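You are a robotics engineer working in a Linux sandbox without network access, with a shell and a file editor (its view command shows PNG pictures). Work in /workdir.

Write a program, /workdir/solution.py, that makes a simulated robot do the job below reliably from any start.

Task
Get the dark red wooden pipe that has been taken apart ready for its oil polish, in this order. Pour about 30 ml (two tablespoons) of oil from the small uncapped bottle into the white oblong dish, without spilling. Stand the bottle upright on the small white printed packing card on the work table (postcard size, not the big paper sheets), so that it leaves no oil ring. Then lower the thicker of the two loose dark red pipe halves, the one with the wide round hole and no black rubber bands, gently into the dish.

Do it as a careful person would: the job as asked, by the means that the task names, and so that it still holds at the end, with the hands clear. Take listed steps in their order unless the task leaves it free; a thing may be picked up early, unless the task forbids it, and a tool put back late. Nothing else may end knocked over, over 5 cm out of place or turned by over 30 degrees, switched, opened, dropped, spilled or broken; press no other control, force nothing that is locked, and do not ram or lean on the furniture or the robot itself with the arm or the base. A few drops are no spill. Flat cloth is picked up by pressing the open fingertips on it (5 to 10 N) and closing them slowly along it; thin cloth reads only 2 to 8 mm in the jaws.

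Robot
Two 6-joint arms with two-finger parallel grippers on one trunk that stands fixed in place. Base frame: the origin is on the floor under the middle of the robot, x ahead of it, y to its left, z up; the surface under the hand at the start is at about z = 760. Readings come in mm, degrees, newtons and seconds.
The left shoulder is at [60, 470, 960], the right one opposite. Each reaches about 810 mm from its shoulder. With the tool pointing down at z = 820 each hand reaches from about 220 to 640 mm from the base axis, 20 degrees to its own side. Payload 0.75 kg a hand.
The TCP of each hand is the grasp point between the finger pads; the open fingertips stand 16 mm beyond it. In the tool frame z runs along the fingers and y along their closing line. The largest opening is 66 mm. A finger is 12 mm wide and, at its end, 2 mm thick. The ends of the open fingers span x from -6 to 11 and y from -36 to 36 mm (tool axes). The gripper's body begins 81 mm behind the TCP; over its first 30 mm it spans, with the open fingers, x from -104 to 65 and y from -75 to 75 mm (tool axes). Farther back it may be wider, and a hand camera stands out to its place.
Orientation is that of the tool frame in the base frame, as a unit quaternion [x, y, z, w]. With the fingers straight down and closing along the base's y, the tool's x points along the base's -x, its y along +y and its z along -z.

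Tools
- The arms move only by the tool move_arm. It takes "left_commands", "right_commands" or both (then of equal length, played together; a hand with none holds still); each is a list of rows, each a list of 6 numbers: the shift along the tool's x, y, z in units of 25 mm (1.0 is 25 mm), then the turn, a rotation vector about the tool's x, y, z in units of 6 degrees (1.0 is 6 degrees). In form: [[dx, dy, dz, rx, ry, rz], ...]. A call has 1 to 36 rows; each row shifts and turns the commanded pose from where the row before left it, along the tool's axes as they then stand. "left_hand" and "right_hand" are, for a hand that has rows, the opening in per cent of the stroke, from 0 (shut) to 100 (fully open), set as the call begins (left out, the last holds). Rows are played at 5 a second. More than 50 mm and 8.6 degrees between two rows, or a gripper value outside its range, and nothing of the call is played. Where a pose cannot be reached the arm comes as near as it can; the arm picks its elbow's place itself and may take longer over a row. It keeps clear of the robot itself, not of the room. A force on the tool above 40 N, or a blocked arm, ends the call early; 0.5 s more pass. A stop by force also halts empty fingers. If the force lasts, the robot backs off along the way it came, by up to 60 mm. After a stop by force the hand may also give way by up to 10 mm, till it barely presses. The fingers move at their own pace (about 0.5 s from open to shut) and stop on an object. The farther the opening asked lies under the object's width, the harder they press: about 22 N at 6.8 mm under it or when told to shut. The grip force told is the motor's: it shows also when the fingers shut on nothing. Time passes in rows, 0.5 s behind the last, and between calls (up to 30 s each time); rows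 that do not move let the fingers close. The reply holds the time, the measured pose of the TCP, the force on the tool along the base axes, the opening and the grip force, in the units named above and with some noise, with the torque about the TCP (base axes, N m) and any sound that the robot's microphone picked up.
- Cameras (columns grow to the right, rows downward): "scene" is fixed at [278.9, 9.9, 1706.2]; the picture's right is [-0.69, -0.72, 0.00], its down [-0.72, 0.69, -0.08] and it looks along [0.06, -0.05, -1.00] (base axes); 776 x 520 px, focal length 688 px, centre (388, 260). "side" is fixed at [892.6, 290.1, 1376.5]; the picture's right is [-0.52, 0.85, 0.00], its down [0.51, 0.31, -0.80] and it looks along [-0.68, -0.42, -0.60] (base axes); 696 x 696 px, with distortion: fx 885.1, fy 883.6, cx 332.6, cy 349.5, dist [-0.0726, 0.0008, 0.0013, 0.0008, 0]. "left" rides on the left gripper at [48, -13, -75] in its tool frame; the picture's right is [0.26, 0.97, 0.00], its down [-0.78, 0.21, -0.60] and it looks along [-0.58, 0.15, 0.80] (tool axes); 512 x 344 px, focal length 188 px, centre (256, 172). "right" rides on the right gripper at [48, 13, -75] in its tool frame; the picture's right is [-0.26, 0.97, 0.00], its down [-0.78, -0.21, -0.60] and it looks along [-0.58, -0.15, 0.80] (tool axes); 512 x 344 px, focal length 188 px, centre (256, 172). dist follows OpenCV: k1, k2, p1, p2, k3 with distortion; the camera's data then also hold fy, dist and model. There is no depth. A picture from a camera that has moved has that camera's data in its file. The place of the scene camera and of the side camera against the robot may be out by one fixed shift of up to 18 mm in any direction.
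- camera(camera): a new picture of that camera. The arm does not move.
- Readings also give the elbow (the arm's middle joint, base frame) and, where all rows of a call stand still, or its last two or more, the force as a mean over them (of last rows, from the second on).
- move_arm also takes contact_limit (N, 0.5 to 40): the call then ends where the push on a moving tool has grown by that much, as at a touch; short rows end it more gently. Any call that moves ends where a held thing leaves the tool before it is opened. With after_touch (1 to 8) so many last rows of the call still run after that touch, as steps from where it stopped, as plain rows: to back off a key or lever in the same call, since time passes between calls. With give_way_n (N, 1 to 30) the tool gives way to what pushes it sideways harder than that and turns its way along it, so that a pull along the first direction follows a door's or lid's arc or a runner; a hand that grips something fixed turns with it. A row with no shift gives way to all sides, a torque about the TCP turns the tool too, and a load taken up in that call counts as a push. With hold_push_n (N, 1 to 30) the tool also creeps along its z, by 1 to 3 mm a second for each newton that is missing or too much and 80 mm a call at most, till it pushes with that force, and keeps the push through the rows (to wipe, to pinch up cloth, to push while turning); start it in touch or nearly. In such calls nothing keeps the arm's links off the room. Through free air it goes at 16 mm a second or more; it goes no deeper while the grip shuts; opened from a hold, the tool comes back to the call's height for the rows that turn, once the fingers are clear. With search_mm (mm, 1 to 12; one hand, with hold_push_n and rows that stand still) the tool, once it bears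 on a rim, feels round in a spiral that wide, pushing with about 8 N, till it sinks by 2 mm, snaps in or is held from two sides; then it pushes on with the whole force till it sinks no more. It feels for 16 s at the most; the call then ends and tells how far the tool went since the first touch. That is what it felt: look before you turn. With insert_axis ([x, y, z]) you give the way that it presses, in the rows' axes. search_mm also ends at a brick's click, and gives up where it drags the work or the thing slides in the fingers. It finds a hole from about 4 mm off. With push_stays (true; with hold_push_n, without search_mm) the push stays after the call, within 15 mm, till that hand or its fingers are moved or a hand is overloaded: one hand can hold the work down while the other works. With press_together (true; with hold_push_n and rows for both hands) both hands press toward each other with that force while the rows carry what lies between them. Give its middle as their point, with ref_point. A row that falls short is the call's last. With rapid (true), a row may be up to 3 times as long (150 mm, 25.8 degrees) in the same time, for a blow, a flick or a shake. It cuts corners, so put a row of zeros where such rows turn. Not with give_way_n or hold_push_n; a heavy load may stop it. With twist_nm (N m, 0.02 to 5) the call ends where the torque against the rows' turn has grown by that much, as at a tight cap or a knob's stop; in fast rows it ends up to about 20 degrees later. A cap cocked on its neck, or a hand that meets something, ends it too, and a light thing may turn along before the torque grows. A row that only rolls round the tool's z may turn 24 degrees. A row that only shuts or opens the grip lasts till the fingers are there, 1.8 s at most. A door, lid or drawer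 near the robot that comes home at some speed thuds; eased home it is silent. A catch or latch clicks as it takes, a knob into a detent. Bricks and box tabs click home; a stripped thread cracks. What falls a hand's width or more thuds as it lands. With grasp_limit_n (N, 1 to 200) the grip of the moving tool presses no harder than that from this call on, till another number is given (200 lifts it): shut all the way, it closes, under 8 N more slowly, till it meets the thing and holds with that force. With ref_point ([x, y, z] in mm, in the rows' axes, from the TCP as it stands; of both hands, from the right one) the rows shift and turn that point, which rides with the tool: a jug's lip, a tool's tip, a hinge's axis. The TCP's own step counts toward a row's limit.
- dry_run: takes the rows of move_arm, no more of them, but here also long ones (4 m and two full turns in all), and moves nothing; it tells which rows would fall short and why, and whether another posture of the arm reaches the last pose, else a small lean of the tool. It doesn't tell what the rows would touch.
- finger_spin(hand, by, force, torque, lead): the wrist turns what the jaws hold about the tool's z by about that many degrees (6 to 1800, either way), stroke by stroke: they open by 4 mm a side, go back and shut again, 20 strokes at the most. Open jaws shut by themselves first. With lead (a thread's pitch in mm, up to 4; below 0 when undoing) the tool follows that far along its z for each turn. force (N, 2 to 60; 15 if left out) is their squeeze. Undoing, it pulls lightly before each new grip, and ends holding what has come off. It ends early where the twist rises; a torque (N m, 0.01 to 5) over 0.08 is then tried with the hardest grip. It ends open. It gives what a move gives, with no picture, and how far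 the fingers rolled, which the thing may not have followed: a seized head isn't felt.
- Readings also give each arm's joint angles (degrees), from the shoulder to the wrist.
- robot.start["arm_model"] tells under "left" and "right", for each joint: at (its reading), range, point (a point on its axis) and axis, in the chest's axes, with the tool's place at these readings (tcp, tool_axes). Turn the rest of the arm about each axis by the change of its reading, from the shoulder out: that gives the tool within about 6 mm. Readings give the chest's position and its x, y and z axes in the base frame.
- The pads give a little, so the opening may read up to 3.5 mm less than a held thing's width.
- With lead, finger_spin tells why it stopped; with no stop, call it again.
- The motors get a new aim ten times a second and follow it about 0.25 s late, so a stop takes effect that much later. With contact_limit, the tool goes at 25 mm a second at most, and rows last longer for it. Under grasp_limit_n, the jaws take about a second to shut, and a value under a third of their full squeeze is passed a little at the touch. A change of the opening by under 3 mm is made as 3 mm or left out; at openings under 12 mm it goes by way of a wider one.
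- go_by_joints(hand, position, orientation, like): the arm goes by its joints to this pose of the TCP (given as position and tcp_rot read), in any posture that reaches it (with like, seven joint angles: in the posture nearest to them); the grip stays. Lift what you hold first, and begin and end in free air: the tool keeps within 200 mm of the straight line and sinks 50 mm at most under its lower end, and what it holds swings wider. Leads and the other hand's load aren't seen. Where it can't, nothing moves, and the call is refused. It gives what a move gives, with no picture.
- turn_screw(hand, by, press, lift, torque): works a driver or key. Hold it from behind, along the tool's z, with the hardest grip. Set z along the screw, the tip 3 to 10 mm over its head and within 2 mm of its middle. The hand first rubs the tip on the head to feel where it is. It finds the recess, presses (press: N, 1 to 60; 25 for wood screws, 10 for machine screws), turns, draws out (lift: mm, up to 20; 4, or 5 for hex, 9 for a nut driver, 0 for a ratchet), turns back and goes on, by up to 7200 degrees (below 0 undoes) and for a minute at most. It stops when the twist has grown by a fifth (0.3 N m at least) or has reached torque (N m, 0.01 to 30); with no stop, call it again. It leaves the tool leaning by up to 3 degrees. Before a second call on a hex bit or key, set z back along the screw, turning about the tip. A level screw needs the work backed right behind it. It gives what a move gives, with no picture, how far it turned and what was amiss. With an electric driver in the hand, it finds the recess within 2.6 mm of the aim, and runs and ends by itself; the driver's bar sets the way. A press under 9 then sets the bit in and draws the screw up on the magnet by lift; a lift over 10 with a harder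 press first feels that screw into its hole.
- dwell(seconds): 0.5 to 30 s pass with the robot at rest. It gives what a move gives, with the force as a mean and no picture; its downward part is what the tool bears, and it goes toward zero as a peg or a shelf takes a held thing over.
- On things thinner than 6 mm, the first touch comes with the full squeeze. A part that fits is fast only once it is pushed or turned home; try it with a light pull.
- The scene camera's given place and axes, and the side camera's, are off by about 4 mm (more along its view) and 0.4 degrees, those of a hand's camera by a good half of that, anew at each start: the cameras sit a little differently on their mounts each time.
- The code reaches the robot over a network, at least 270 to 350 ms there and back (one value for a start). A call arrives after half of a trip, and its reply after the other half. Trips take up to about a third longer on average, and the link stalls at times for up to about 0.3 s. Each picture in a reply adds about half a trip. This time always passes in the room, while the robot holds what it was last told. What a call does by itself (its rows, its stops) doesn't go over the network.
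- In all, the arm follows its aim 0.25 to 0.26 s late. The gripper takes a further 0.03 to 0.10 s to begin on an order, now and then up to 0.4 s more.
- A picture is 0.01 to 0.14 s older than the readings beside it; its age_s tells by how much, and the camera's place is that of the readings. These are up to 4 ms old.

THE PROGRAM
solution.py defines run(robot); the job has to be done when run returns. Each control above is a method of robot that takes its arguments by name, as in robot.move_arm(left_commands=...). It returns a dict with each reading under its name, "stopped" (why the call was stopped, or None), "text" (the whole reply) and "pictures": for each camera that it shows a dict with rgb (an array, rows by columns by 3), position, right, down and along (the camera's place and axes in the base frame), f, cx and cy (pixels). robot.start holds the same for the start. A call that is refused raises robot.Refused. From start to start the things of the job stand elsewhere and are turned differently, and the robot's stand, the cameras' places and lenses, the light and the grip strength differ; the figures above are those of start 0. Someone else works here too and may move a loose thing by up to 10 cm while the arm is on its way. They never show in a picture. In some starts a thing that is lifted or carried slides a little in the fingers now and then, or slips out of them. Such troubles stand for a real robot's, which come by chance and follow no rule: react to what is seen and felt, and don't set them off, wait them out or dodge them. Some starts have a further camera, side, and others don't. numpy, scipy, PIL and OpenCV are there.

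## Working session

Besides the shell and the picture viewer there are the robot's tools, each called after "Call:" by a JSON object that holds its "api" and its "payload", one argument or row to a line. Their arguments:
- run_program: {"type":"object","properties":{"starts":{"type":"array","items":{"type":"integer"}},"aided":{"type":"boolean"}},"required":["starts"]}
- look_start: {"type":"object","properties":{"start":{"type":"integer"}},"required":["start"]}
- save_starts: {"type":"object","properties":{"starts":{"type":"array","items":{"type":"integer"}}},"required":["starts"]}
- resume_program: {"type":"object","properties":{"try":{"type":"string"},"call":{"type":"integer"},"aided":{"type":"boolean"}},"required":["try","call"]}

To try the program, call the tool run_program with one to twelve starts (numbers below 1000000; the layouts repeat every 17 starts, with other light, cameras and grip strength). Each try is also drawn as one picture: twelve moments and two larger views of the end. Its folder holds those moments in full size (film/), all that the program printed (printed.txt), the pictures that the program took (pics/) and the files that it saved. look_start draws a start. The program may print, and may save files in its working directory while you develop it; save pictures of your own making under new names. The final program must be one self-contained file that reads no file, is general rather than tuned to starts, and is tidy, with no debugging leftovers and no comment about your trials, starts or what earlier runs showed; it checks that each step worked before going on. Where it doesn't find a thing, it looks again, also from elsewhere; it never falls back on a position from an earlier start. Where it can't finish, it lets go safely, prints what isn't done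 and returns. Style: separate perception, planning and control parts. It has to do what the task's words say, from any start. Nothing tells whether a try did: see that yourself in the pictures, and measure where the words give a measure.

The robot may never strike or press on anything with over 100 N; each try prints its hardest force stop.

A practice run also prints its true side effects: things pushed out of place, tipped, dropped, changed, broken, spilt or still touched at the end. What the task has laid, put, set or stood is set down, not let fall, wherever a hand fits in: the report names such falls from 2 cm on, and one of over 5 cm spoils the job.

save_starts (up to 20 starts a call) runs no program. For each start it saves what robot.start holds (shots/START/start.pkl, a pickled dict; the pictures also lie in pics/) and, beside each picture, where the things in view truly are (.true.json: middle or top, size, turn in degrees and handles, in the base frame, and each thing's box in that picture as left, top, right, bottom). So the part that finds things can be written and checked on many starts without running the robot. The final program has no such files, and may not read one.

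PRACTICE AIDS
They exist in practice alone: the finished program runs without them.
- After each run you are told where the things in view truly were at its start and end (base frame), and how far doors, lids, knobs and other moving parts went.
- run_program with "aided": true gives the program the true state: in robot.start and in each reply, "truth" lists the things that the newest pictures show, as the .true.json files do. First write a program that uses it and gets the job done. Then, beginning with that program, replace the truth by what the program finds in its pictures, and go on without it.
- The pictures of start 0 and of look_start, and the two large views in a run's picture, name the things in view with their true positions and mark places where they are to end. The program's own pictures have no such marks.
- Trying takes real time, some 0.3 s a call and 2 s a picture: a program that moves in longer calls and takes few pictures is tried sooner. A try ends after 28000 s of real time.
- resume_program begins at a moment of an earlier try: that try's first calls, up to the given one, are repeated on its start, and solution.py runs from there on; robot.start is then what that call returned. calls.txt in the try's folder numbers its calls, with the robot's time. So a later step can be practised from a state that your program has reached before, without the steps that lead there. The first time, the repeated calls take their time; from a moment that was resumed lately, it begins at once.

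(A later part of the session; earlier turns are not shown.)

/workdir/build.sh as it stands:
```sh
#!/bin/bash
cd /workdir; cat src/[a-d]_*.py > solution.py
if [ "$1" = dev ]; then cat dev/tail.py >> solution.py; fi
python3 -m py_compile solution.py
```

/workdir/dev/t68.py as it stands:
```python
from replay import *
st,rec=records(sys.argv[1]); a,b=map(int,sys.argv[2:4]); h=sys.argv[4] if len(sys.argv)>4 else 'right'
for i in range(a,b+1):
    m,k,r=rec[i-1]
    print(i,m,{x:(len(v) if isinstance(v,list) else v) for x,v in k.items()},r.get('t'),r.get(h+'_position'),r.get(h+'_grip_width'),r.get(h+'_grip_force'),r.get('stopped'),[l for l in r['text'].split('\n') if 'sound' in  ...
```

```bash
cd /workdir && grep -v "^oil\|^roll\|^amounts\|^watch\|^observe" runs/036_start394/dbg.txt | sed -n '/^bottle_grip/,$p' | cut -c1-170 | head -60; cd dev; python3 t68.py 036_start394 28 72 | cut -c1-200
```

```text
bottle_grip: right pitch 30 gap 22
follow: 1 r t=46.6 p=[ 330.1 -207.9  113.7] lack=[-1.4  1.5 -2.5] 0.3d q=[ 44.   6. 152.   0. -38.  -0.] F=[2.4, 1.6, 7.8] w=66.0
follow: 3 r t=51.1 p=[ 361.  -175.4   78.5] lack=[-1.1 -0.6 -2.2] 0.1d q=[ 44.  19. 143.   0. -42.  -0.] F=[-4.6, -7.1, 9.5] w=66.0
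follow: 2 r t=55.0 p=[ 384.7 -152.5   51.3] lack=[-1.  -0.4 -1.4] 0.3d q=[ 44.  28. 135.   0. -43.   0.] F=[-3.7, -6.2, 8.4] w=66.0
nudge: r t=58.5 p=[ 389.9 -144.3   40.9] lack=[ 1.6 -1.1  0.6] 0.3d q=[ 45.  31. 133.  -0. -43.  -0.] F=[-4.1, -5.3, 9.5] w=66.0
grip: right 0 w=43.8 g=22.6
follow: #31 bottle True slide=[ 0.   1.3 -0. ] [ 0.  -0.3 -0.2]
follow: 3 r t=64.3 p=[ 390.  -143.    90.5] lack=[ 0.8 -1.1  0.7] 0.5d q=[ 45.  20. 134.   0. -34.  -1.] F=[6.8, 6.9, -15.2] w=43.8
grip: right 0 w=43.9 g=22.9
follow: #35 bottle True slide=[40.9 -0.3 28.5] [ 0.4 -3.7 -1.4] [2.2s]
follow: #36 bottle True slide=[40.4 -0.4 28.8] [ 0.4 -3.7 -1.6]
follow: #37 bottle True slide=[40.2 -0.5 28.9] [ 0.3 -3.7 -1.6]
nudge: r t=76.3 p=[ 395.1 -141.8   92.5] lack=[-0.9 -1.1 -2.6] 0.8d q=[ 44.  19. 132.  -0. -28.   1.] F=[-1.7, -2.2, -3.1] w=43.9 tilt=0.8
nudge: r t=77.8 p=[ 395.4 -142.1   92.5] lack=[-1.2 -0.8 -2.5] 0.4d q=[ 44.  19. 131.  -1. -27.   2.] F=[-0.4, -1.4, -2.5] w=43.9 tilt=0.4
grip: right 66.0 w=65.9 g=0.0
follow: 5 r t=83.0 p=[ 335.5 -200.   166.7] lack=[ 0.6 -0.7  1. ] 0.4d q=[ 44.  -7. 146.  -2. -17.   3.] F=[8.4, 10.1, -8.8] w=65.9
follow: 1 r t=87.7 p=[ 339.4 -398.9  297.9] lack=[ 0.6 -0.6  2.2] 0.6d q=[ 14. -13. 105.   1.  88.  -0.] F=[2.1, 1.5, -7.5] w=65.9
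bottle_grip: right pitch 30 gap 22
follow: 1 r t=95.7 p=[ 331.8 -205.2  113.5] lack=[-1.4  1.9 -2.1] 0.3d q=[ 44.   6. 151.   0. -37.  -0.] F=[1.5, 1.6, 8.0] w=65.9
follow: 3 r t=100.1 p=[ 362.  -173.2   77.2] lack=[-0.7  0.3 -0.8] 0.3d q=[ 45.  20. 142.   1. -41.  -0.] F=[-3.8, -6.3, 8.0] w=65.9
follow: 2 r t=103.9 p=[ 386.4 -149.    51.7] lack=[-1.6 -0.7 -1.8] 0.3d q=[ 45.  28. 134.   1. -42.  -0.] F=[-4.3, -6.5, 8.2] w=65.9
nudge: r t=107.4 p=[ 391.6 -143.1   41.2] lack=[0.8 0.6 0.4] 0.3d q=[ 45.  31. 132.   0. -42.  -0.] F=[-4.5, -5.6, 9.3] w=65.9
grip: right 0 w=43.8 g=23.2
follow: #56 bottle True slide=[-0.4  1.2  0.5] [-0.  -0.3  0.2]
follow: 3 r t=113.0 p=[ 390.9 -141.8   89.5] lack=[0.8 0.6 1.7] 0.4d q=[ 45.  21. 133.  -0. -34.   0.] F=[6.8, 8.0, -13.4] w=43.8
follow: #58 bottle True slide=[3.  1.  2.7] [ 0.2 -3.9 -0.2]
grip: right 47.0 w=47.1 g=0.1
follow: 5 r t=123.1 p=[ 404.8 -198.9  171.7] lack=[1.1 0.1 1.5] 0.5d q=[ 38.   1. 136.  -2. -16.   2.] F=[8.8, 9.0, -8.2] w=47.1
follow: 1 r t=127.6 p=[ 339.7 -397.4  297.7] lack=[ 0.3 -2.1  2.4] 0.7d q=[ 14. -13. 105.   0.  88.  -0.] F=[2.0, 1.2, -8.1] w=47.1
discover: bottle scene False
follow: 1 l t=132.0 p=[353.1 122.3 284.4] lack=[-0.5 -0.7 -1.3] 0.2d q=[50. 12. 78.  0. 80. -0.] F=[-10.4, 12.7, -6.1] w=66.0
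discover: bottle left False
follow: 1 l t=135.1 p=[299.4 185.2 240. ] lack=[-0.3  0.   1.2] 0.3d q=[ 50. -13. 120.   0.  45.  -0.] F=[7.4, -11.2, 2.4] w=66.0
discover: bottle left False
follow: 1 l t=137.7 p=[294.1 269.7 282.6] lack=[-0.6  0.1  0.4] 0.4d q=[ 40. -16. 111.   0.  75.  -1.] F=[-0.1, -1.9, -7.8] w=66.0
discover: bottle left False
follow: 1 l t=140.3 p=[230.1 324.3 239.8] lack=[ 0.3 -0.5  1.4] 0.4d q=[ 40. -44. 142.   1.  55.  -1.] F=[9.0, -4.9, 5.8] w=66.0
discover: bottle left False
follow: 1 l t=144.3 p=[371.9  27.2 240.9] lack=[-1.2 -1.8  0.3] 0.2d q=[55. 19. 81.  0. 53. -0.] F=[-9.3, 15.0, -4.7] w=66.0
discover: bottle left False
follow: 1 l t=148.3 p=[341.7 398.4 300.2] lack=[-1.7  1.1 -0.1] 0.9d q=[ 14. -13. 104.   1.  89.  -1.] F=[12.9, -4.4, 4.5] w=66.0
follow: 1 r t=151.5 p=[ 351.3 -122.1  281. ] lack=[1.9 0.7 1.3] 0.5d q=[50. 12. 79. -0. 80.  0.] F=[-9.0, -12.2, -5.0] w=47.1
discover: bottle right False
follow: 1 r t=154.6 p=[ 298.2 -186.3  236.2] lack=[1.7 1.5 4.5] 0.6d q=[ 50. -12. 120.  -1.  45.   0.] F=[7.9, 11.6, 1.8] w=47.1
discover: bottle right False
follow: 1 r t=157.3 p=[ 293.6 -270.3  278.9] lack=[0.4 0.5 3.4] 0.4d q=[ 41. -16. 112.  -0.  75.  -0.] F=[1.4, 2.1, -8.8] w=47.1
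discover: bottle right False
follow: 1 r t=160.0 p=[ 230.9 -324.5  235.7] lack=[0.2 1.  5. ] 0.5d q=[ 40. -44. 142.  -0.  54.  -0.] F=[7.4, 4.6, 5.8] w=47.1
discover: bottle right False
follow: 1 r t=163.9 p=[369.5 -26.7 237.3] lack=[1.9 1.7 3.4] 0.7d q=[55. 19. 81. -0. 53.  0.] F=[-8.2, -14.1, -2.4] w=47.1
discover: bottle right False
follow: 1 r t=168.1 p=[ 338.3 -398.5  296.4] lack=[ 1.7 -1.   3.7] 0.4d q=[ 14. -14. 105.   0.  88.  -0.] F=[7.2, 2.8, -0.3] w=47.1
28 camera {'camera': 'right'} None None None None None [] ['right']
29 move_arm {'right_commands': 2} 58.5 [377.8, -130.6, 805.2] 66.0 0.1 None [] []
30 move_arm {'right_commands': 5, 'right_hand': 0.0} 60.5 [378.5, -130.7, 805.5] 43.8 22.6 None [] []
31 camera {'camera': 'right'} None None None None None [] ['right']
32 move_arm {'right_commands': 8} 64.3 [379.4, -130.7, 854.4] 43.8 23.1 None [] []
33 move_arm {'right_commands': 2, 'right_hand': 71.21212121212122} 65.5 [378.6, -131.1, 855.7] 46.8 0.0 None [] []
34 move_arm {'right_commands': 5, 'right_hand': 0.0} 67.5 [378.5, -131.5, 855.9] 43.9 22.9 None [] []
35 camera {'camera': 'right'} None None None None None [] ['right']
36 camera {'camera': 'right'} None None None None None [] ['right']
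37 camera {'camera': 'right'} None None None None None [] ['right']
38 move_arm {'right_commands': 9} 76.3 [385.8, -129.3, 855.9] 43.9 22.9 None [] []
39 move_arm {'right_commands': 3} 77.8 [386.2, -129.7, 855.8] 43.9 23.6 None [] []
40 move_arm {'right_commands': 5, 'right_hand': 100.0} 79.8 [386.3, -129.4, 856.2] 65.9 0.0 None [] []
41 move_arm {'right_commands': 12} 83.0 [329.1, -189.8, 930.2] 65.9 0.1 None [] []
42 move_arm {'right_commands': 18} 87.7 [347.8, -403.1, 1056.4] 65.9 0.1 None [] []
43 camera {'camera': 'scene'} None None None None None [] ['scene']
44 camera {'camera': 'scene'} None None None None None [] ['scene']
45 move_arm {'right_commands': 21} 95.7 [321.3, -193.7, 877.5] 65.9 0.0 None [] []
46 camera {'camera': 'scene'} None None None None None [] ['scene']
47 camera {'camera': 'right'} None None None None None [] ['right']
48 move_arm {'right_commands': 7} 100.1 [350.4, -160.3, 841.4] 65.9 0.1 None [] []
49 camera {'camera': 'scene'} None None None None None [] ['scene']
50 camera {'camera': 'right'} None None None None None [] ['right']
51 move_arm {'right_commands': 5} 103.9 [373.9, -135.5, 816.2] 65.9 0.0 None [] []
52 camera {'camera': 'scene'} None None None None None [] ['scene']
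53 camera {'camera': 'right'} None None None None None [] ['right']
54 move_arm {'right_commands': 3} 107.4 [378.5, -129.8, 805.6] 65.9 0.0 None [] []
55 move_arm {'right_commands': 5, 'right_hand': 0.0} 109.4 [378.2, -128.3, 805.5] 43.8 23.2 None [] []
56 camera {'camera': 'right'} None None None None None [] ['right']
57 move_arm {'right_commands': 8} 113.0 [378.9, -129.7, 853.4] 43.8 22.4 None [] []
58 camera {'camera': 'right'} None None None None None [] ['right']
59 move_arm {'right_commands': 11} 117.5 [462.7, -132.8, 863.7] 0.0 18.0 stopped in row 7 (right hand): the held thing left the tool; the commanded pose is now the measured one [] []
60 move_arm {'right_commands': 5, 'right_hand': 71.21212121212122} 119.8 [462.9, -133.1, 863.6] 47.1 0.1 None [] []
61 move_arm {'right_commands': 12} 123.1 [397.1, -187.9, 934.9] 47.1 0.1 None [] []
62 move_arm {'right_commands': 18} 127.6 [346.5, -401.4, 1055.8] 47.1 0.1 None [] []
63 camera {'camera': 'scene'} None None None None None [] ['scene']
64 camera {'camera': 'scene'} None None None None None [] ['scene']
65 move_arm {'left_commands': 10} 132.0 [346.6, -401.5, 1057.4] 47.1 0.1 None [] []
66 camera {'camera': 'left'} None None None None None [] ['left']
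67 move_arm {'left_commands': 8} 135.1 [346.9, -401.7, 1057.9] 47.1 0.1 None [] []
68 camera {'camera': 'left'} None None None None None [] ['left']
69 move_arm {'left_commands': 6} 137.7 [346.9, -401.8, 1058.4] 47.1 0.1 None [] []
70 camera {'camera': 'left'} None None None None None [] ['left']
71 move_arm {'left_commands': 6} 140.3 [346.8, -401.7, 1059.0] 47.1 0.0 None [] []
72 camera {'camera': 'left'} None None None None None [] ['left']
```

View /workdir/runs/036_start394/film.png

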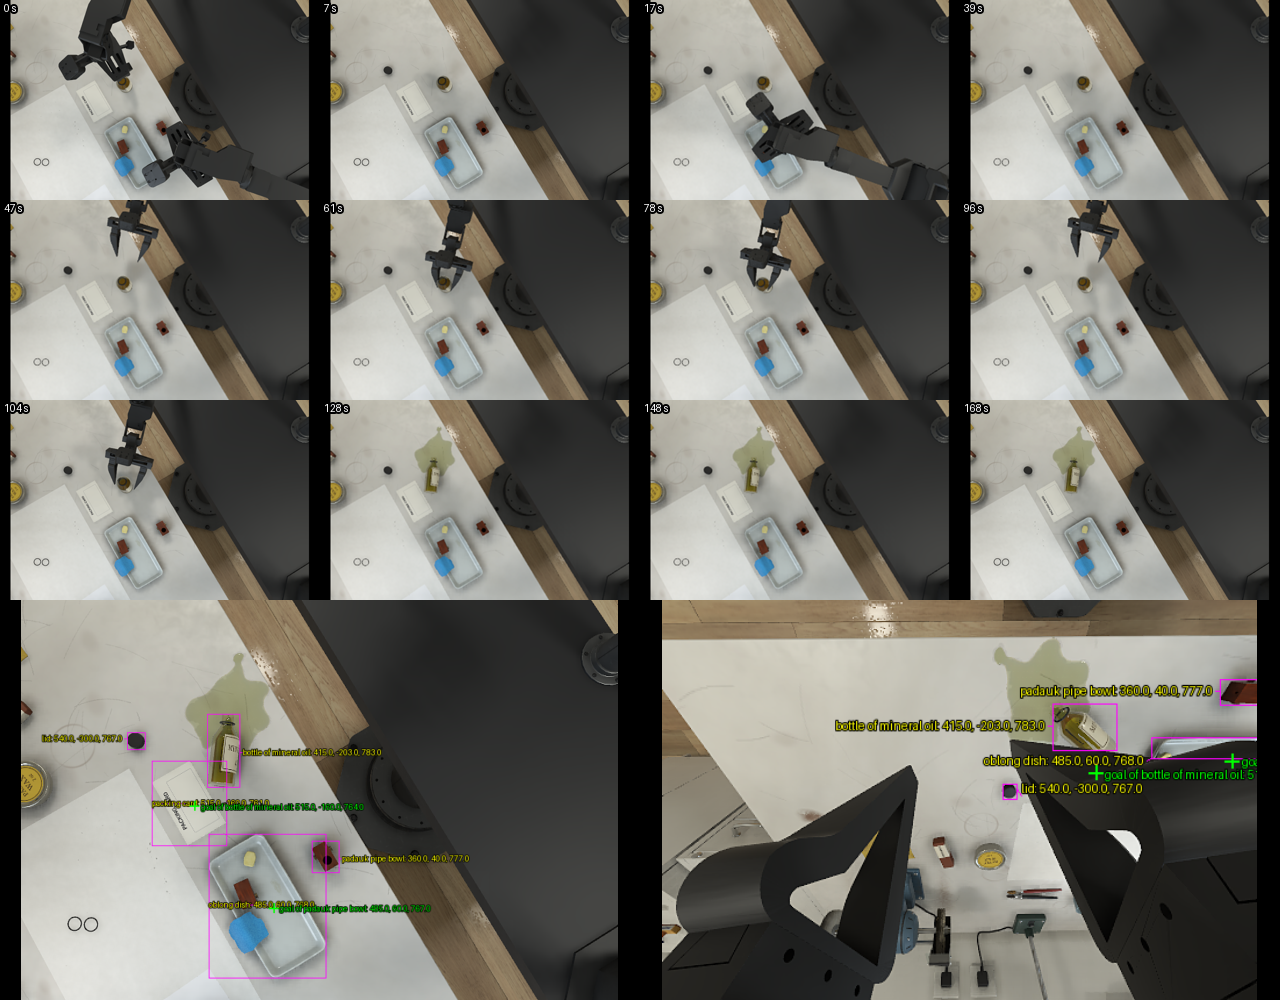

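```bash
cd /workdir && ./build.sh dev
```

```text
(no output)
```

Call:
{"api": "run_program", "payload": {
  "starts": [1,2,213,214,248,365,371,378,394,391],
  "aided": true
}}

```text
start 1: the program ran to its end; ended at 259 s after 145 calls; force stops 0; side effects: none; picture: runs/037_start1/film.png
truly, at the start (base frame, mm): bottle of mineral oil middle [348.0, -78.0, 821.0], turned -72.0 degrees; oblong dish middle [402.0, 112.0, 768.0], turned -90.0 degrees; packing card middle [455.0, -76.0, 761.0], turned 2.0 degrees; padauk pipe bowl middle [310.0, 90.0, 777.0], turned -90.0 degrees; pat of beeswax middle [389.0, 30.0, 768.0], turned -128.0 degrees; padauk pipe stem middle [424.0, 77.0, 775.0], turned 83.0 degrees; lid middle [490.0, -250.0, 767.0], turned -90.0 degrees; blue polishing cloth middle [454.0, 134.0, 772.0], its own corners [[425.0, 155.0, 767.0], [434.0, 107.0, 770.0], [480.0, 115.0, 764.0], [475.0, 163.0, 767.0]], 93% lying open; paper towel middle [665.0, 35.0, 760.0], its own corners [[525.0, 285.0, 761.0], [525.0, -215.0, 762.0], [805.0, -215.0, 763.0], [805.0, 285.0, 760.0]], 100% lying open; lid middle [685.0, -275.0, 780.0], turned -78.0 degrees
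truly, at the end (base frame, mm): bottle of mineral oil middle [456.0, -74.0, 823.0], turned -81.0 degrees; oblong dish middle [402.0, 112.0, 768.0], turned -90.0 degrees; packing card middle [455.0, -76.0, 761.0], turned 2.0 degrees; padauk pipe bowl middle [399.0, 179.0, 782.0], turned 150.0 degrees; lid middle [490.0, -250.0, 767.0], turned -90.0 degrees; blue polishing cloth middle [454.0, 134.0, 771.0], its own corners [[425.0, 155.0, 766.0], [435.0, 107.0, 766.0], [478.0, 115.0, 764.0], [474.0, 163.0, 767.0]], 90% lying open; bloodwood pipe stem middle [629.0, 237.0, 794.0], turned -27.0 degrees; padauk pipe stem middle [424.0, 77.0, 775.0], turned 83.0 degrees; bloodwood pipe bowl middle [629.0, 237.0, 778.0], turned -27.0 degrees; rubber ring middle [630.0, 220.0, 785.0]; bar of buffing compound middle [670.0, -390.0, 771.0], turned -76.0 degrees
The dish holds about 30 ml of oil.
The job is done.

start 2: the program ran to its end; ended at 303 s after 171 calls; force stops 0; side effects: none; picture: runs/037_start2/film.png
truly, at the start (base frame, mm): bottle of mineral oil middle [396.0, -61.0, 821.0], turned 159.0 degrees; oblong dish middle [435.0, 110.0, 768.0], turned -90.0 degrees; packing card middle [479.0, -111.0, 761.0], turned -84.0 degrees; padauk pipe bowl middle [303.0, 154.0, 777.0], turned 161.0 degrees; pat of beeswax middle [422.0, 28.0, 768.0], turned -127.0 degrees; lid middle [490.0, -250.0, 767.0], turned -90.0 degrees; padauk pipe stem middle [457.0, 75.0, 775.0], turned 84.0 degrees; blue polishing cloth middle [487.0, 132.0, 772.0], its own corners [[458.0, 153.0, 767.0], [467.0, 105.0, 770.0], [513.0, 113.0, 764.0], [508.0, 161.0, 767.0]], 94% lying open; paper towel middle [665.0, 35.0, 760.0], its own corners [[525.0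, 285.0, 761.0], [525.0, -215.0, 762.0], [805.0, -215.0, 763.0], [805.0, 285.0, 760.0]], 100% lying open; bloodwood pipe stem middle [629.0, 237.0, 794.0], turned -27.0 degrees; rubber ring middle [630.0, 220.0, 785.0]; bloodwood pipe bowl middle [629.0, 237.0, 778.0], turned -27.0 degrees; lid middle [685.0, -275.0, 780.0], turned -78.0 degrees; tin of paste wax middle [685.0, -275.0, 770.0], turned -78.0 degrees; rubber ring middle [709.0, -14.0, 762.0]
truly, at the end (base frame, mm): bottle of mineral oil middle [480.0, -110.0, 823.0], turned 128.0 degrees; oblong dish middle [435.0, 110.0, 768.0], turned -90.0 degrees; packing card middle [479.0, -111.0, 761.0], turned -84.0 degrees; padauk pipe bowl middle [433.0, 178.0, 782.0], turned 150.0 degrees; lid middle [490.0, -250.0, 767.0], turned -90.0 degrees; blue polishing cloth middle [487.0, 132.0, 771.0], its own corners [[458.0, 153.0, 766.0], [468.0, 105.0, 766.0], [511.0, 113.0, 764.0], [507.0, 161.0, 767.0]], 91% lying open; bloodwood pipe stem middle [629.0, 237.0, 794.0], turned -27.0 degrees; bloodwood pipe bowl middle [629.0, 237.0, 778.0], turned -27.0 degrees; rubber ring middle [630.0, 220.0, 785.0]; padauk pipe stem middle [457.0, 75.0, 775.0], turned 84.0 degrees; bar of buffing compound middle [670.0, -390.0, 771.0], turned -76.0 degrees
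Trying again, as the bottle slid in the fingers.
The dish holds about 32 ml of oil.
The job is done.

start 213: the program ran to its end; ended at 262 s after 149 calls; force stops 0; side effects: none; picture: runs/037_start213/film.png
truly, at the start (base frame, mm): bottle of mineral oil middle [390.0, -193.0, 821.0], turned -19.0 degrees; oblong dish middle [418.0, 43.0, 768.0], turned 102.0 degrees; packing card middle [465.0, -160.0, 761.0], turned -90.0 degrees; padauk pipe bowl middle [310.0, 40.0, 777.0], turned -90.0 degrees; lid middle [490.0, -300.0, 767.0], turned -90.0 degrees; padauk pipe stem middle [389.0, 72.0, 775.0], turned -84.0 degrees; pat of beeswax middle [413.0, 125.0, 768.0], turned 65.0 degrees; blue polishing cloth middle [372.0, 10.0, 772.0], its own corners [[405.0, -4.0, 767.0], [386.0, 41.0, 770.0], [343.0, 24.0, 764.0], [357.0, -23.0, 767.0]], 94% lying open; lid middle [685.0, -325.0, 780.0], turned -78.0 degrees; tin of paste wax middle [685.0, -325.0, 770.0], turned -78.0 degrees; bloodwood pipe stem middle [629.0, 187.0, 794.0], turned -27.0 degrees; bar of buffing compound middle [670.0, -440.0, 771.0], turned -76.0 degrees; rubber ring middle [630.0, 170.0, 785.0]; bloodwood pipe bowl middle [629.0, 187.0, 778.0], turned -27.0 degrees; left eye shield of the buffer middle [802.0, -450.0, 954.0], turned to -0.0 degrees (shut 0.0, open 95.0)
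truly, at the end (base frame, mm): bottle of mineral oil middle [468.0, -159.0, 823.0], turned -18.0 degrees; oblong dish middle [418.0, 43.0, 768.0], turned 102.0 degrees; packing card middle [465.0, -160.0, 761.0], turned -90.0 degrees; padauk pipe bowl middle [438.0, -21.0, 782.0], turned -33.0 degrees; lid middle [490.0, -300.0, 767.0], turned -90.0 degrees; pat of beeswax middle [413.0, 125.0, 768.0], turned 65.0 degrees; padauk pipe stem middle [389.0, 72.0, 775.0], turned -84.0 degrees; bar of buffing compound middle [670.0, -440.0, 771.0], turned -76.0 degrees; bloodwood pipe stem middle [629.0, 187.0, 794.0], turned -27.0 degrees
truly, parts that move: left eye shield of the buffer turns from 0 (shut) to 95 (open) degrees: -0 at the start, -0 to -0 on the way, -0 at the end
The dish holds about 31 ml of oil.
The job is done.

start 214: the program ran to its end; ended at 307 s after 177 calls; force stops 0; side effects: none; picture: runs/037_start214/film.png
truly, at the start (base frame, mm): bottle of mineral oil middle [379.0, -66.0, 821.0], turned -38.0 degrees; oblong dish middle [449.0, 112.0, 768.0], turned 92.0 degrees; packing card middle [465.0, -110.0, 761.0], turned -90.0 degrees; padauk pipe bowl middle [310.0, 90.0, 777.0], turned -90.0 degrees; padauk pipe stem middle [426.0, 145.0, 775.0], turned -94.0 degrees; pat of beeswax middle [458.0, 194.0, 768.0], turned 55.0 degrees; blue polishing cloth middle [398.0, 87.0, 772.0], its own corners [[428.0, 68.0, 767.0], [417.0, 115.0, 770.0], [372.0, 106.0, 764.0], [378.0, 58.0, 767.0]], 93% lying open; lid middle [490.0, -250.0, 767.0], turned -90.0 degrees; bloodwood pipe stem middle [629.0, 237.0, 794.0], turned -27.0 degrees; bloodwood pipe bowl middle [629.0, 237.0, 778.0], turned -27.0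 degrees; walnut pipe stem middle [691.0, 213.0, 795.0], turned -35.0 degrees; walnut pipe bowl middle [691.0, 213.0, 779.0], turned -35.0 degrees; paper towel middle [665.0, 35.0, 760.0], its own corners [[525.0, 285.0, 761.0], [525.0, -215.0, 762.0], [805.0, -215.0, 763.0], [805.0, 285.0, 760.0]], 100% lying open; maple pipe stem middle [736.0, 195.0, 794.0], turned -28.0 degrees; order list middle [706.0, 268.0, 761.0], its own corners [[560.0, 367.0, 760.0], [574.0, 152.0, 761.0], [852.0, 170.0, 760.0], [838.0, 385.0, 760.0]], 100% lying open; maple pipe bowl middle [736.0, 195.0, 778.0], turned -28.0 degrees
truly, at the end (base frame, mm): bottle of mineral oil middle [463.0, -78.0, 823.0], turned -51.0 degrees; oblong dish middle [449.0, 112.0, 768.0], turned 93.0 degrees; packing card middle [461.0, -80.0, 761.0], turned -89.0 degrees; padauk pipe bowl middle [464.0, 77.0, 782.0], turned 2.0 degrees; lid middle [490.0, -250.0, 767.0], turned -90.0 degrees; pat of beeswax middle [458.0, 194.0, 768.0], turned 55.0 degrees; padauk pipe stem middle [426.0, 145.0, 775.0], turned -94.0 degrees; blue polishing cloth middle [398.0, 87.0, 771.0], its own corners [[428.0, 68.0, 766.0], [416.0, 115.0, 766.0], [373.0, 105.0, 763.0], [380.0, 58.0, 767.0]], 90% lying open; bloodwood pipe bowl middle [629.0, 237.0, 778.0], turned -27.0 degrees; bar of buffing compound middle [670.0, -390.0, 771.0], turned -76.0 degrees
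Trying again, as the bottle slid in the fingers.
The dish holds about 31 ml of oil.
The job is done.

start 248: the program ran to its end; ended at 141 s after 66 calls; force stops 0; side effects: oil bottle tipped; picture: runs/037_start248/film.png
truly, at the start (base frame, mm): bottle of mineral oil middle [379.0, -66.0, 821.0], turned -38.0 degrees; oblong dish middle [449.0, 112.0, 768.0], turned 92.0 degrees; packing card middle [465.0, -110.0, 761.0], turned -90.0 degrees; padauk pipe bowl middle [310.0, 90.0, 777.0], turned -90.0 degrees; padauk pipe stem middle [426.0, 145.0, 775.0], turned -94.0 degrees; pat of beeswax middle [458.0, 194.0, 768.0], turned 55.0 degrees; blue polishing cloth middle [398.0, 87.0, 772.0], its own corners [[428.0, 68.0, 767.0], [417.0, 115.0, 770.0], [372.0, 105.0, 764.0], [378.0, 58.0, 767.0]], 93% lying open; bloodwood pipe stem middle [629.0, 237.0, 794.0], turned -27.0 degrees; rubber ring middle [630.0, 220.0, 785.0]; bloodwood pipe bowl middle [629.0, 237.0, 778.0], turned -27.0 degrees; lid middle [490.0, -250.0, 767.0], turned -90.0 degrees; walnut pipe stem middle [691.0, 213.0, 795.0], turned -35.0 degrees; rubber ring middle [690.0, 197.0, 785.0]; walnut pipe bowl middle [691.0, 213.0, 779.0], turned -35.0 degrees; order list middle [706.0, 268.0, 761.0], its own corners [[560.0, 367.0, 760.0], [574.0, 152.0, 761.0], [852.0, 169.0, 760.0], [838.0, 385.0, 760.0]], 100% lying open; paper towel middle [665.0, 35.0, 760.0], its own corners [[525.0, 285.0, 761.0], [525.0, -215.0, 762.0], [805.0, -215.0, 763.0], [805.0, 285.0, 760.0]], 100% lying open
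truly, at the end (base frame, mm): bottle of mineral oil middle [447.0, 32.0, 791.0], turned -30.0 degrees; oblong dish middle [449.0, 113.0, 768.0], turned 92.0 degrees; packing card middle [465.0, -110.0, 761.0], turned -90.0 degrees; padauk pipe bowl middle [310.0, 90.0, 777.0], turned -90.0 degrees; lid middle [490.0, -250.0, 767.0], turned -90.0 degrees; pat of beeswax middle [459.0, 195.0, 768.0], turned 55.0 degrees; padauk pipe stem middle [426.0, 146.0, 775.0], turned -94.0 degrees; bloodwood pipe stem middle [629.0, 237.0, 794.0], turned -27.0 degrees; blue polishing cloth middle [398.0, 87.0, 772.0], its own corners [[428.0, 68.0, 766.0], [416.0, 116.0, 767.0], [373.0, 106.0, 764.0], [380.0, 58.0, 767.0]], 90% lying open; bloodwood pipe bowl middle [629.0, 237.0, 778.0], turned -27.0 degrees; rubber ring middle [630.0, 220.0, 785.0]; bar of buffing compound middle [670.0, -390.0, 771.0], turned -76.0 degrees; yellow rag middle [651.0, -536.0, 762.0], its own corners [[581.0, -483.0, 762.0], [596.0, -604.0, 761.0], [717.0, -585.0, 765.0], [698.0, -467.0, 763.0]], 95% lying open
Trying again, as the bottle slipped out of the fingers.
Stopped, as the bottle is nowhere to be seen standing on the table. Not done: pour the oil; stand the bottle on the card; lower the pipe bowl into the dish.

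start 365: the program ran to its end; ended at 262 s after 145 calls; force stops 0; side effects: none; picture: runs/037_start365/film.png
truly, at the start (base frame, mm): bottle of mineral oil middle [295.0, -100.0, 821.0], turned -90.0 degrees; oblong dish middle [385.0, 110.0, 768.0], turned -90.0 degrees; packing card middle [415.0, -110.0, 761.0], turned -90.0 degrees; padauk pipe bowl middle [260.0, 90.0, 777.0], turned -90.0 degrees; blue polishing cloth middle [437.0, 132.0, 772.0], its own corners [[408.0, 153.0, 767.0], [417.0, 105.0, 770.0], [463.0, 113.0, 764.0], [458.0, 161.0, 767.0]], 94% lying open; padauk pipe stem middle [407.0, 75.0, 775.0], turned 84.0 degrees; pat of beeswax middle [372.0, 28.0, 768.0], turned -127.0 degrees; bloodwood pipe stem middle [579.0, 237.0, 794.0], turned -27.0 degrees; rubber ring middle [580.0, 220.0, 785.0]; bloodwood pipe bowl middle [579.0, 237.0, 778.0], turned -27.0 degrees; walnut pipe stem middle [641.0, 213.0, 795.0], turned -35.0 degrees; lid middle [440.0, -250.0, 767.0], turned -90.0 degrees; walnut pipe bowl middle [641.0, 213.0, 779.0], turned -35.0 degrees; order list middle [656.0, 268.0, 761.0], its own corners [[510.0, 367.0, 760.0], [524.0, 152.0, 761.0], [802.0, 169.0, 760.0], [788.0, 385.0, 760.0]], 100% lying open; maple pipe stem middle [686.0, 194.0, 794.0], turned -28.0 degrees; maple pipe bowl middle [686.0, 194.0, 778.0], turned -28.0 degrees
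truly, at the end (base frame, mm): bottle of mineral oil middle [417.0, -111.0, 823.0], turned -123.0 degrees; oblong dish middle [385.0, 110.0, 768.0], turned -90.0 degrees; packing card middle [415.0, -110.0, 761.0], turned -90.0 degrees; padauk pipe bowl middle [382.0, 176.0, 782.0], turned 120.0 degrees; lid middle [440.0, -250.0, 767.0], turned -90.0 degrees; bloodwood pipe stem middle [579.0, 237.0, 794.0], turned -27.0 degrees; blue polishing cloth middle [437.0, 132.0, 771.0], its own corners [[408.0, 153.0, 766.0], [418.0, 105.0, 766.0], [461.0, 113.0, 763.0], [457.0, 161.0, 767.0]], 91% lying open; bloodwood pipe bowl middle [579.0, 237.0, 778.0], turned -27.0 degrees; rubber ring middle [580.0, 220.0, 785.0]; bar of buffing compound middle [620.0, -390.0, 771.0], turned -76.0 degrees; yellow rag middle [601.0, -536.0, 762.0], its own corners [[531.0, -483.0, 762.0], [546.0, -604.0, 761.0], [667.0, -585.0, 765.0], [648.0, -467.0, 763.0]], 95% lying open; lid middle [635.0, -275.0, 780.0], turned -78.0 degrees; left eye shield of the buffer middle [752.0, -400.0, 954.0], turned to -0.0 degrees (shut 0.0, open 95.0); padauk pipe stem middle [407.0, 75.0, 775.0], turned 84.0 degrees; tin of paste wax middle [635.0, -275.0, 770.0], turned -78.0 degrees; walnut pipe stem middle [641.0, 213.0, 795.0], turned -35.0 degrees
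truly, parts that move: left eye shield of the buffer turns from 0 (shut) to 95 (open) degrees: -0 at the start, -0 to -0 on the way, -0 at the end
The dish holds about 31 ml of oil.
The job is done.

start 371: the program ran to its end; ended at 237 s after 144 calls; force stops 0; side effects: none; picture: runs/037_start371/film.png
truly, at the start (base frame, mm): bottle of mineral oil middle [340.0, -125.0, 821.0], turned -69.0 degrees; oblong dish middle [426.0, 92.0, 768.0], turned 86.0 degrees; packing card middle [433.0, -136.0, 761.0], turned -77.0 degrees; padauk pipe bowl middle [310.0, 90.0, 777.0], turned -90.0 degrees; padauk pipe stem middle [406.0, 128.0, 775.0], turned -100.0 degrees; pat of beeswax middle [444.0, 173.0, 768.0], turned 49.0 degrees; blue polishing cloth middle [372.0, 73.0, 772.0], its own corners [[400.0, 50.0, 767.0], [395.0, 99.0, 770.0], [348.0, 94.0, 764.0], [350.0, 45.0, 767.0]], 93% lying open; lid middle [490.0, -250.0, 767.0], turned -90.0 degrees; bloodwood pipe stem middle [629.0, 237.0, 794.0], turned -27.0 degrees; bloodwood pipe bowl middle [629.0, 237.0, 778.0], turned -27.0 degrees; walnut pipe stem middle [691.0, 213.0, 795.0], turned -35.0 degrees; walnut pipe bowl middle [691.0, 213.0, 779.0], turned -35.0 degrees
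truly, at the end (base frame, mm): bottle of mineral oil middle [434.0, -136.0, 823.0], turned -91.0 degrees; oblong dish middle [426.0, 92.0, 768.0], turned 87.0 degrees; packing card middle [433.0, -136.0, 761.0], turned -77.0 degrees; padauk pipe bowl middle [437.0, 57.0, 782.0], turned -4.0 degrees; lid middle [490.0, -250.0, 767.0], turned -90.0 degrees; pat of beeswax middle [444.0, 173.0, 768.0], turned 49.0 degrees; padauk pipe stem middle [406.0, 128.0, 775.0], turned -100.0 degrees; blue polishing cloth middle [373.0, 73.0, 771.0], its own corners [[400.0, 50.0, 766.0], [394.0, 99.0, 766.0], [350.0, 93.0, 763.0], [351.0, 45.0, 767.0]], 92% lying open; bar of buffing compound middle [670.0, -390.0, 771.0], turned -76.0 degrees
The dish holds about 30 ml of oil.
The job is done.

start 378: the program ran to its end; ended at 319 s after 174 calls; force stops 0; side effects: none; picture: runs/037_start378/film.png
truly, at the start (base frame, mm): bottle of mineral oil middle [295.0, -150.0, 821.0], turned -90.0 degrees; oblong dish middle [385.0, 60.0, 768.0], turned -90.0 degrees; packing card middle [415.0, -160.0, 761.0], turned -90.0 degrees; padauk pipe bowl middle [260.0, 40.0, 777.0], turned -90.0 degrees; blue polishing cloth middle [437.0, 82.0, 772.0], its own corners [[408.0, 103.0, 767.0], [417.0, 55.0, 770.0], [463.0, 63.0, 764.0], [458.0, 111.0, 767.0]], 94% lying open; padauk pipe stem middle [407.0, 25.0, 775.0], turned 84.0 degrees; bloodwood pipe stem middle [579.0, 187.0, 794.0], turned -27.0 degrees; rubber ring middle [580.0, 170.0, 785.0]; bloodwood pipe bowl middle [579.0, 187.0, 778.0], turned -27.0 degrees; pat of beeswax middle [372.0, -22.0, 768.0], turned -127.0 degrees; walnut pipe stem middle [641.0, 163.0, 795.0], turned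 -35.0 degrees; rubber ring middle [640.0, 147.0, 785.0]; walnut pipe bowl middle [641.0, 163.0, 779.0], turned -35.0 degrees; lid middle [440.0, -300.0, 767.0], turned -90.0 degrees; order list middle [656.0, 218.0, 761.0], its own corners [[510.0, 317.0, 760.0], [524.0, 102.0, 761.0], [802.0, 119.0, 760.0], [788.0, 335.0, 760.0]], 100% lying open; maple pipe stem middle [686.0, 144.0, 794.0], turned -28.0 degrees
truly, at the end (base frame, mm): bottle of mineral oil middle [417.0, -161.0, 823.0], turned -132.0 degrees; oblong dish middle [385.0, 60.0, 768.0], turned -90.0 degrees; packing card middle [415.0, -160.0, 761.0], turned -90.0 degrees; padauk pipe bowl middle [379.0, 126.0, 782.0], turned 120.0 degrees; lid middle [440.0, -300.0, 767.0], turned -90.0 degrees; bar of buffing compound middle [620.0, -440.0, 771.0], turned -76.0 degrees; bloodwood pipe stem middle [579.0, 187.0, 794.0], turned -27.0 degrees; lid middle [635.0, -325.0, 780.0], turned -78.0 degrees; bloodwood pipe bowl middle [579.0, 187.0, 778.0], turned -27.0 degrees; rubber ring middle [580.0, 170.0, 785.0]; tin of paste wax middle [635.0, -325.0, 770.0], turned -78.0 degrees; oak pipe stem middle [665.0, 425.0, 776.0], turned 7.0 degrees; left eye shield of the buffer middle [752.0, -450.0, 954.0], turned to -0.0 degrees (shut 0.0, open 95.0); blue polishing cloth middle [437.0, 82.0, 771.0], its own corners [[408.0, 103.0, 766.0], [418.0, 55.0, 766.0], [461.0, 63.0, 763.0], [457.0, 111.0, 767.0]], 91% lying open; oak pipe bowl middle [677.0, 475.0, 782.0], turned 3.0 degrees; yellow rag middle [601.0, -586.0, 762.0], its own corners [[531.0, -533.0, 762.0], [546.0, -654.0, 761.0], [667.0, -635.0, 765.0], [648.0, -517.0, 763.0]], 95% lying open
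truly, parts that move: left eye shield of the buffer turns from 0 (shut) to 95 (open) degrees: -0 at the start, -0 to -0 on the way, -0 at the end
Trying again, as the bottle slid in the fingers.
The dish holds about 32 ml of oil.
The job is done.

start 394: the program ran to its end; ended at 254 s after 147 calls; force stops 0; side effects: none; picture: runs/037_start394/film.png
truly, at the start (base frame, mm): bottle of mineral oil middle [395.0, -150.0, 821.0], turned -90.0 degrees; oblong dish middle [485.0, 60.0, 768.0], turned -90.0 degrees; packing card middle [515.0, -160.0, 761.0], turned -90.0 degrees; padauk pipe bowl middle [360.0, 40.0, 777.0], turned -90.0 degrees; padauk pipe stem middle [507.0, 25.0, 775.0], turned 84.0 degrees; pat of beeswax middle [472.0, -22.0, 768.0], turned -127.0 degrees; blue polishing cloth middle [537.0, 82.0, 772.0], its own corners [[508.0, 103.0, 767.0], [517.0, 55.0, 770.0], [563.0, 63.0, 764.0], [558.0, 111.0, 767.0]], 94% lying open; lid middle [540.0, -300.0, 767.0], turned -90.0 degrees; bloodwood pipe stem middle [679.0, 187.0, 794.0], turned -27.0 degrees; rubber ring middle [680.0, 170.0, 785.0]; bloodwood pipe bowl middle [679.0, 187.0, 778.0], turned -27.0 degrees; lid middle [735.0, -325.0, 780.0], turned -78.0 degrees; paper towel middle [715.0, -15.0, 760.0], its own corners [[575.0, 235.0, 761.0], [575.0, -265.0, 762.0], [855.0, -265.0, 763.0], [855.0, 235.0, 760.0]], 100% lying open; tin of paste wax middle [735.0, -325.0, 770.0], turned -78.0 degrees; walnut pipe stem middle [741.0, 163.0, 795.0], turned -35.0 degrees; rubber ring middle [740.0, 147.0, 785.0]
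truly, at the end (base frame, mm): bottle of mineral oil middle [517.0, -159.0, 823.0], turned -100.0 degrees; oblong dish middle [485.0, 60.0, 768.0], turned -90.0 degrees; packing card middle [515.0, -160.0, 761.0], turned -90.0 degrees; padauk pipe bowl middle [482.0, 128.0, 782.0], turned 150.0 degrees; lid middle [540.0, -300.0, 767.0], turned -90.0 degrees
The dish holds about 29 ml of oil.
The job is done.

start 391: the program ran to its end; ended at 249 s after 144 calls; force stops 0; side effects: none; picture: runs/037_start391/film.png
truly, at the start (base frame, mm): bottle of mineral oil middle [369.0, -146.0, 821.0], turned -111.0 degrees; oblong dish middle [494.0, 74.0, 768.0], turned 97.0 degrees; packing card middle [477.0, -131.0, 761.0], turned -72.0 degrees; padauk pipe bowl middle [360.0, 40.0, 777.0], turned -90.0 degrees; padauk pipe stem middle [468.0, 106.0, 775.0], turned -90.0 degrees; blue polishing cloth middle [445.0, 46.0, 772.0], its own corners [[476.0, 28.0, 767.0], [462.0, 75.0, 770.0], [417.0, 62.0, 764.0], [427.0, 15.0, 767.0]], 95% lying open; pat of beeswax middle [497.0, 157.0, 768.0], turned 59.0 degrees; lid middle [540.0, -300.0, 767.0], turned -90.0 degrees; bloodwood pipe stem middle [679.0, 187.0, 794.0], turned -27.0 degrees; bloodwood pipe bowl middle [679.0, 187.0, 778.0], turned -27.0 degrees; rubber ring middle [693.0, 196.0, 785.0]
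truly, at the end (base frame, mm): bottle of mineral oil middle [479.0, -131.0, 823.0], turned -118.0 degrees; oblong dish middle [494.0, 74.0, 768.0], turned 97.0 degrees; packing card middle [477.0, -131.0, 761.0], turned -72.0 degrees; padauk pipe bowl middle [508.0, 7.0, 782.0], turned -39.0 degrees; lid middle [540.0, -300.0, 767.0], turned -90.0 degrees; pat of beeswax middle [497.0, 157.0, 768.0], turned 59.0 degrees; padauk pipe stem middle [468.0, 106.0, 775.0], turned -90.0 degrees
The dish holds about 29 ml of oil.
The job is done.
```

```bash
cd /workdir && grep -v "^oil\|^roll\|^amounts\|^watch\|^observe" runs/037_start248/dbg.txt | sed -n '/^bottle_grip/,$p' | cut -c1-150 | head -16; cd dev; python3 t68.py 037_start248 29 44 | cut -c1-200; cd ..; for s in 2 214 378; do echo == $s; grep "^follow: #.*bottle" runs/037_start$s/dbg.txt | head -7 | cut -c1-100; done
```

```text
bottle_grip: right pitch 30 gap 22
follow: 1 r t=47.7 p=[ 329.4 -131.6  112.7] lack=[-0.2  1.5 -0.8] 0.3d q=[ 51.  12. 140.   0. -33.  -0.] F=[4.2, 2.8, 7.5] w=66.0
follow: 3 r t=52.5 p=[355.3 -98.2  75.7] lack=[1.6 2.2 0.7] 0.4d q=[ 52.  24. 131.   1. -35.  -0.] F=[-5.6, -10.2, 7.6] w=66.0
follow: 2 r t=56.6 p=[375.3 -70.4  48.6] lack=[1.7 0.6 1.3] 0.5d q=[ 52.  32. 123.   1. -35.  -0.] F=[-6.4, -10.6, 7.5] w=66.0
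nudge: r t=60.2 p=[383.8 -61.5  41.5] lack=[-0.1 -0.2  0. ] 0.2d q=[ 51.  35. 120.  -1. -35.   0.] F=[-8.0, -7.7, 8.0] w=66.0
grip: right 0 w=42.8 g=24.3
follow: #31 bottle True slide=[-0.3 -0.6  0.1] [-0.   0.1  0.1]
follow: 3 r t=66.1 p=[384.9 -61.   90.5] lack=[0.6 0.  0.9] 0.2d q=[ 51.  26. 121.  -1. -28.   1.] F=[9.2, 9.6, -13.1] w=42.8
follow: #33 bottle True slide=[-0.4 -0.5  0. ] [-0.   0.2  0.3]
pour: [61.  4.  4.] side -1 pitch 18 h 88 view [384.6 192.4 974.1] [6.3s]
follow: 1 l t=77.4 p=[383.5 195.8 214.4] lack=[ 1.1 -3.4 -0.3] 0.4d q=[ 40.   2. 106.   0.  52. -45.] F=[-0.2, 0.4, 5.4] w=66.0
follow: 1 l t=87.4 p=[341.5 397.4 299.3] lack=[-1.5  2.   0.6] 0.8d q=[ 14. -13. 104.   0.  89.  -0.] F=[1.7, -2.0, -8.8] w=66.0
grip: right 47.0 w=46.7 g=0.1
follow: 5 r t=93.7 p=[408.7 -12.7 162.6] lack=[ 0.8 -0.8  5.6] 0.4d q=[ 52.  23. 107.  -6.  -9.   5.] F=[11.8, 14.1, -5.0] w=46.7
follow: 1 r t=98.1 p=[ 342.6 -397.2  295.1] lack=[-2.6 -2.4  4.8] 0.8d q=[ 14. -13. 105.   1.  88.  -0.] F=[0.1, 0.6, -8.7] w=46.7
discover: bottle scene False
29 move_arm {'right_commands': 2} 60.2 [380.2, -61.9, 793.8] 66.0 0.0 None [] []
30 move_arm {'right_commands': 5, 'right_hand': 0.0} 62.3 [381.7, -62.1, 793.8] 42.8 24.3 None [] []
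31 camera {'camera': 'right'} None None None None None [] ['right']
32 move_arm {'right_commands': 8} 66.1 [381.6, -61.6, 842.6] 42.8 24.7 None [] []
33 camera {'camera': 'right'} None None None None None [] ['right']
34 move_arm {'left_commands': 13} 77.4 [380.5, -62.3, 843.7] 42.8 24.5 None [] []
35 camera {'camera': 'left'} None None None None None [] ['left']
36 camera {'camera': 'scene'} None None None None None [] ['scene']
37 camera {'camera': 'left'} None None None None None [] ['left']
38 move_arm {'right_commands': 15} 83.8 [459.6, 53.7, 849.1] 20.7 21.8 None [] []
39 move_arm {'left_commands': 13} 87.4 [459.7, 54.3, 849.5] 20.7 22.1 None [] []
40 move_arm {'right_commands': 5, 'right_hand': 71.21212121212122} 90.3 [459.7, 54.1, 849.0] 46.7 0.1 None [] []
41 move_arm {'right_commands': 12} 93.7 [407.3, -13.7, 914.4] 46.7 0.0 None [] []
42 move_arm {'right_commands': 17} 98.1 [340.7, -401.4, 1053.5] 46.7 0.0 None [] []
43 camera {'camera': 'scene'} None None None None None [] ['scene']
44 camera {'camera': 'scene'} None None None None None [] ['scene']
== 2
follow: #31 bottle True slide=[-0.3 -0.1  0.3] [ 0.  -0.4 -0.1]
follow: #33 bottle False slide=[-0.3 -0.1  0.3] [ 0.  -0.4 -0.1] [1.9s]
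follow: #34 bottle False slide=[-0.2 -0.1  0.3] [ 0.  -0.4 -0.1] [1.8s]
follow: #35 bottle False slide=[-0.2 -0.1  0.3] [ 0.  -0.4 -0.1] [1.7s]
follow: #56 bottle True slide=[ 0.4 -0.6 -0.1] [ 0.  -0.4 -0.4]
follow: #58 bottle True slide=[ 0.8 -0.3 -0.3] [ 0.  -1.9 -0.2]
follow: #64 bottle True slide=[ 3.2 -0.2 -3. ] [ 0.6 -0.8 -1.2]
== 214
follow: #31 bottle True slide=[-0.3  0.1  0.2] [ 0.  -0.1 -0.3]
follow: #33 bottle True slide=[30.9 -2.1 20.3] [ 1.7 -4.  -4.1] [1.7s]
follow: #34 bottle True slide=[30.5 -2.5 20.5] [ 1.8 -4.1 -4.4]
follow: #35 bottle True slide=[30.4 -2.6 20.4] [ 1.8 -4.1 -4.5]
follow: #58 bottle True slide=[-0.3  0.3  0.2] [ 0.1 -0.  -0.3]
follow: #60 bottle True slide=[-0.2  0.3  0.2] [ 0. -0. -0.]
follow: #66 bottle True slide=[0.  0.2 0.1] [ 0.  -0.1  0. ]
== 378
follow: #31 bottle True slide=[-0.4  1.1  0.5] [0. 0. 0.]
follow: #33 bottle True slide=[ 4.3  1.2 12. ] [-1.9  4.1  3.8]
follow: #34 bottle True slide=[ 4.3  1.3 11.9] [-1.9  4.2  3.9]
follow: #36 bottle True slide=[ 4.2  1.3 12. ] [-1.9  4.   3.8]
follow: #59 bottle True slide=[-0.4  0.3  0.2] [-0.  -0.   0.1]
follow: #61 bottle True slide=[-0.3  0.1  0.2] [-0.  -0.2  0.2]
follow: #67 bottle True slide=[ 0.8  0.2 -1.3] [ 0.2 -0.5 -0.2]
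```

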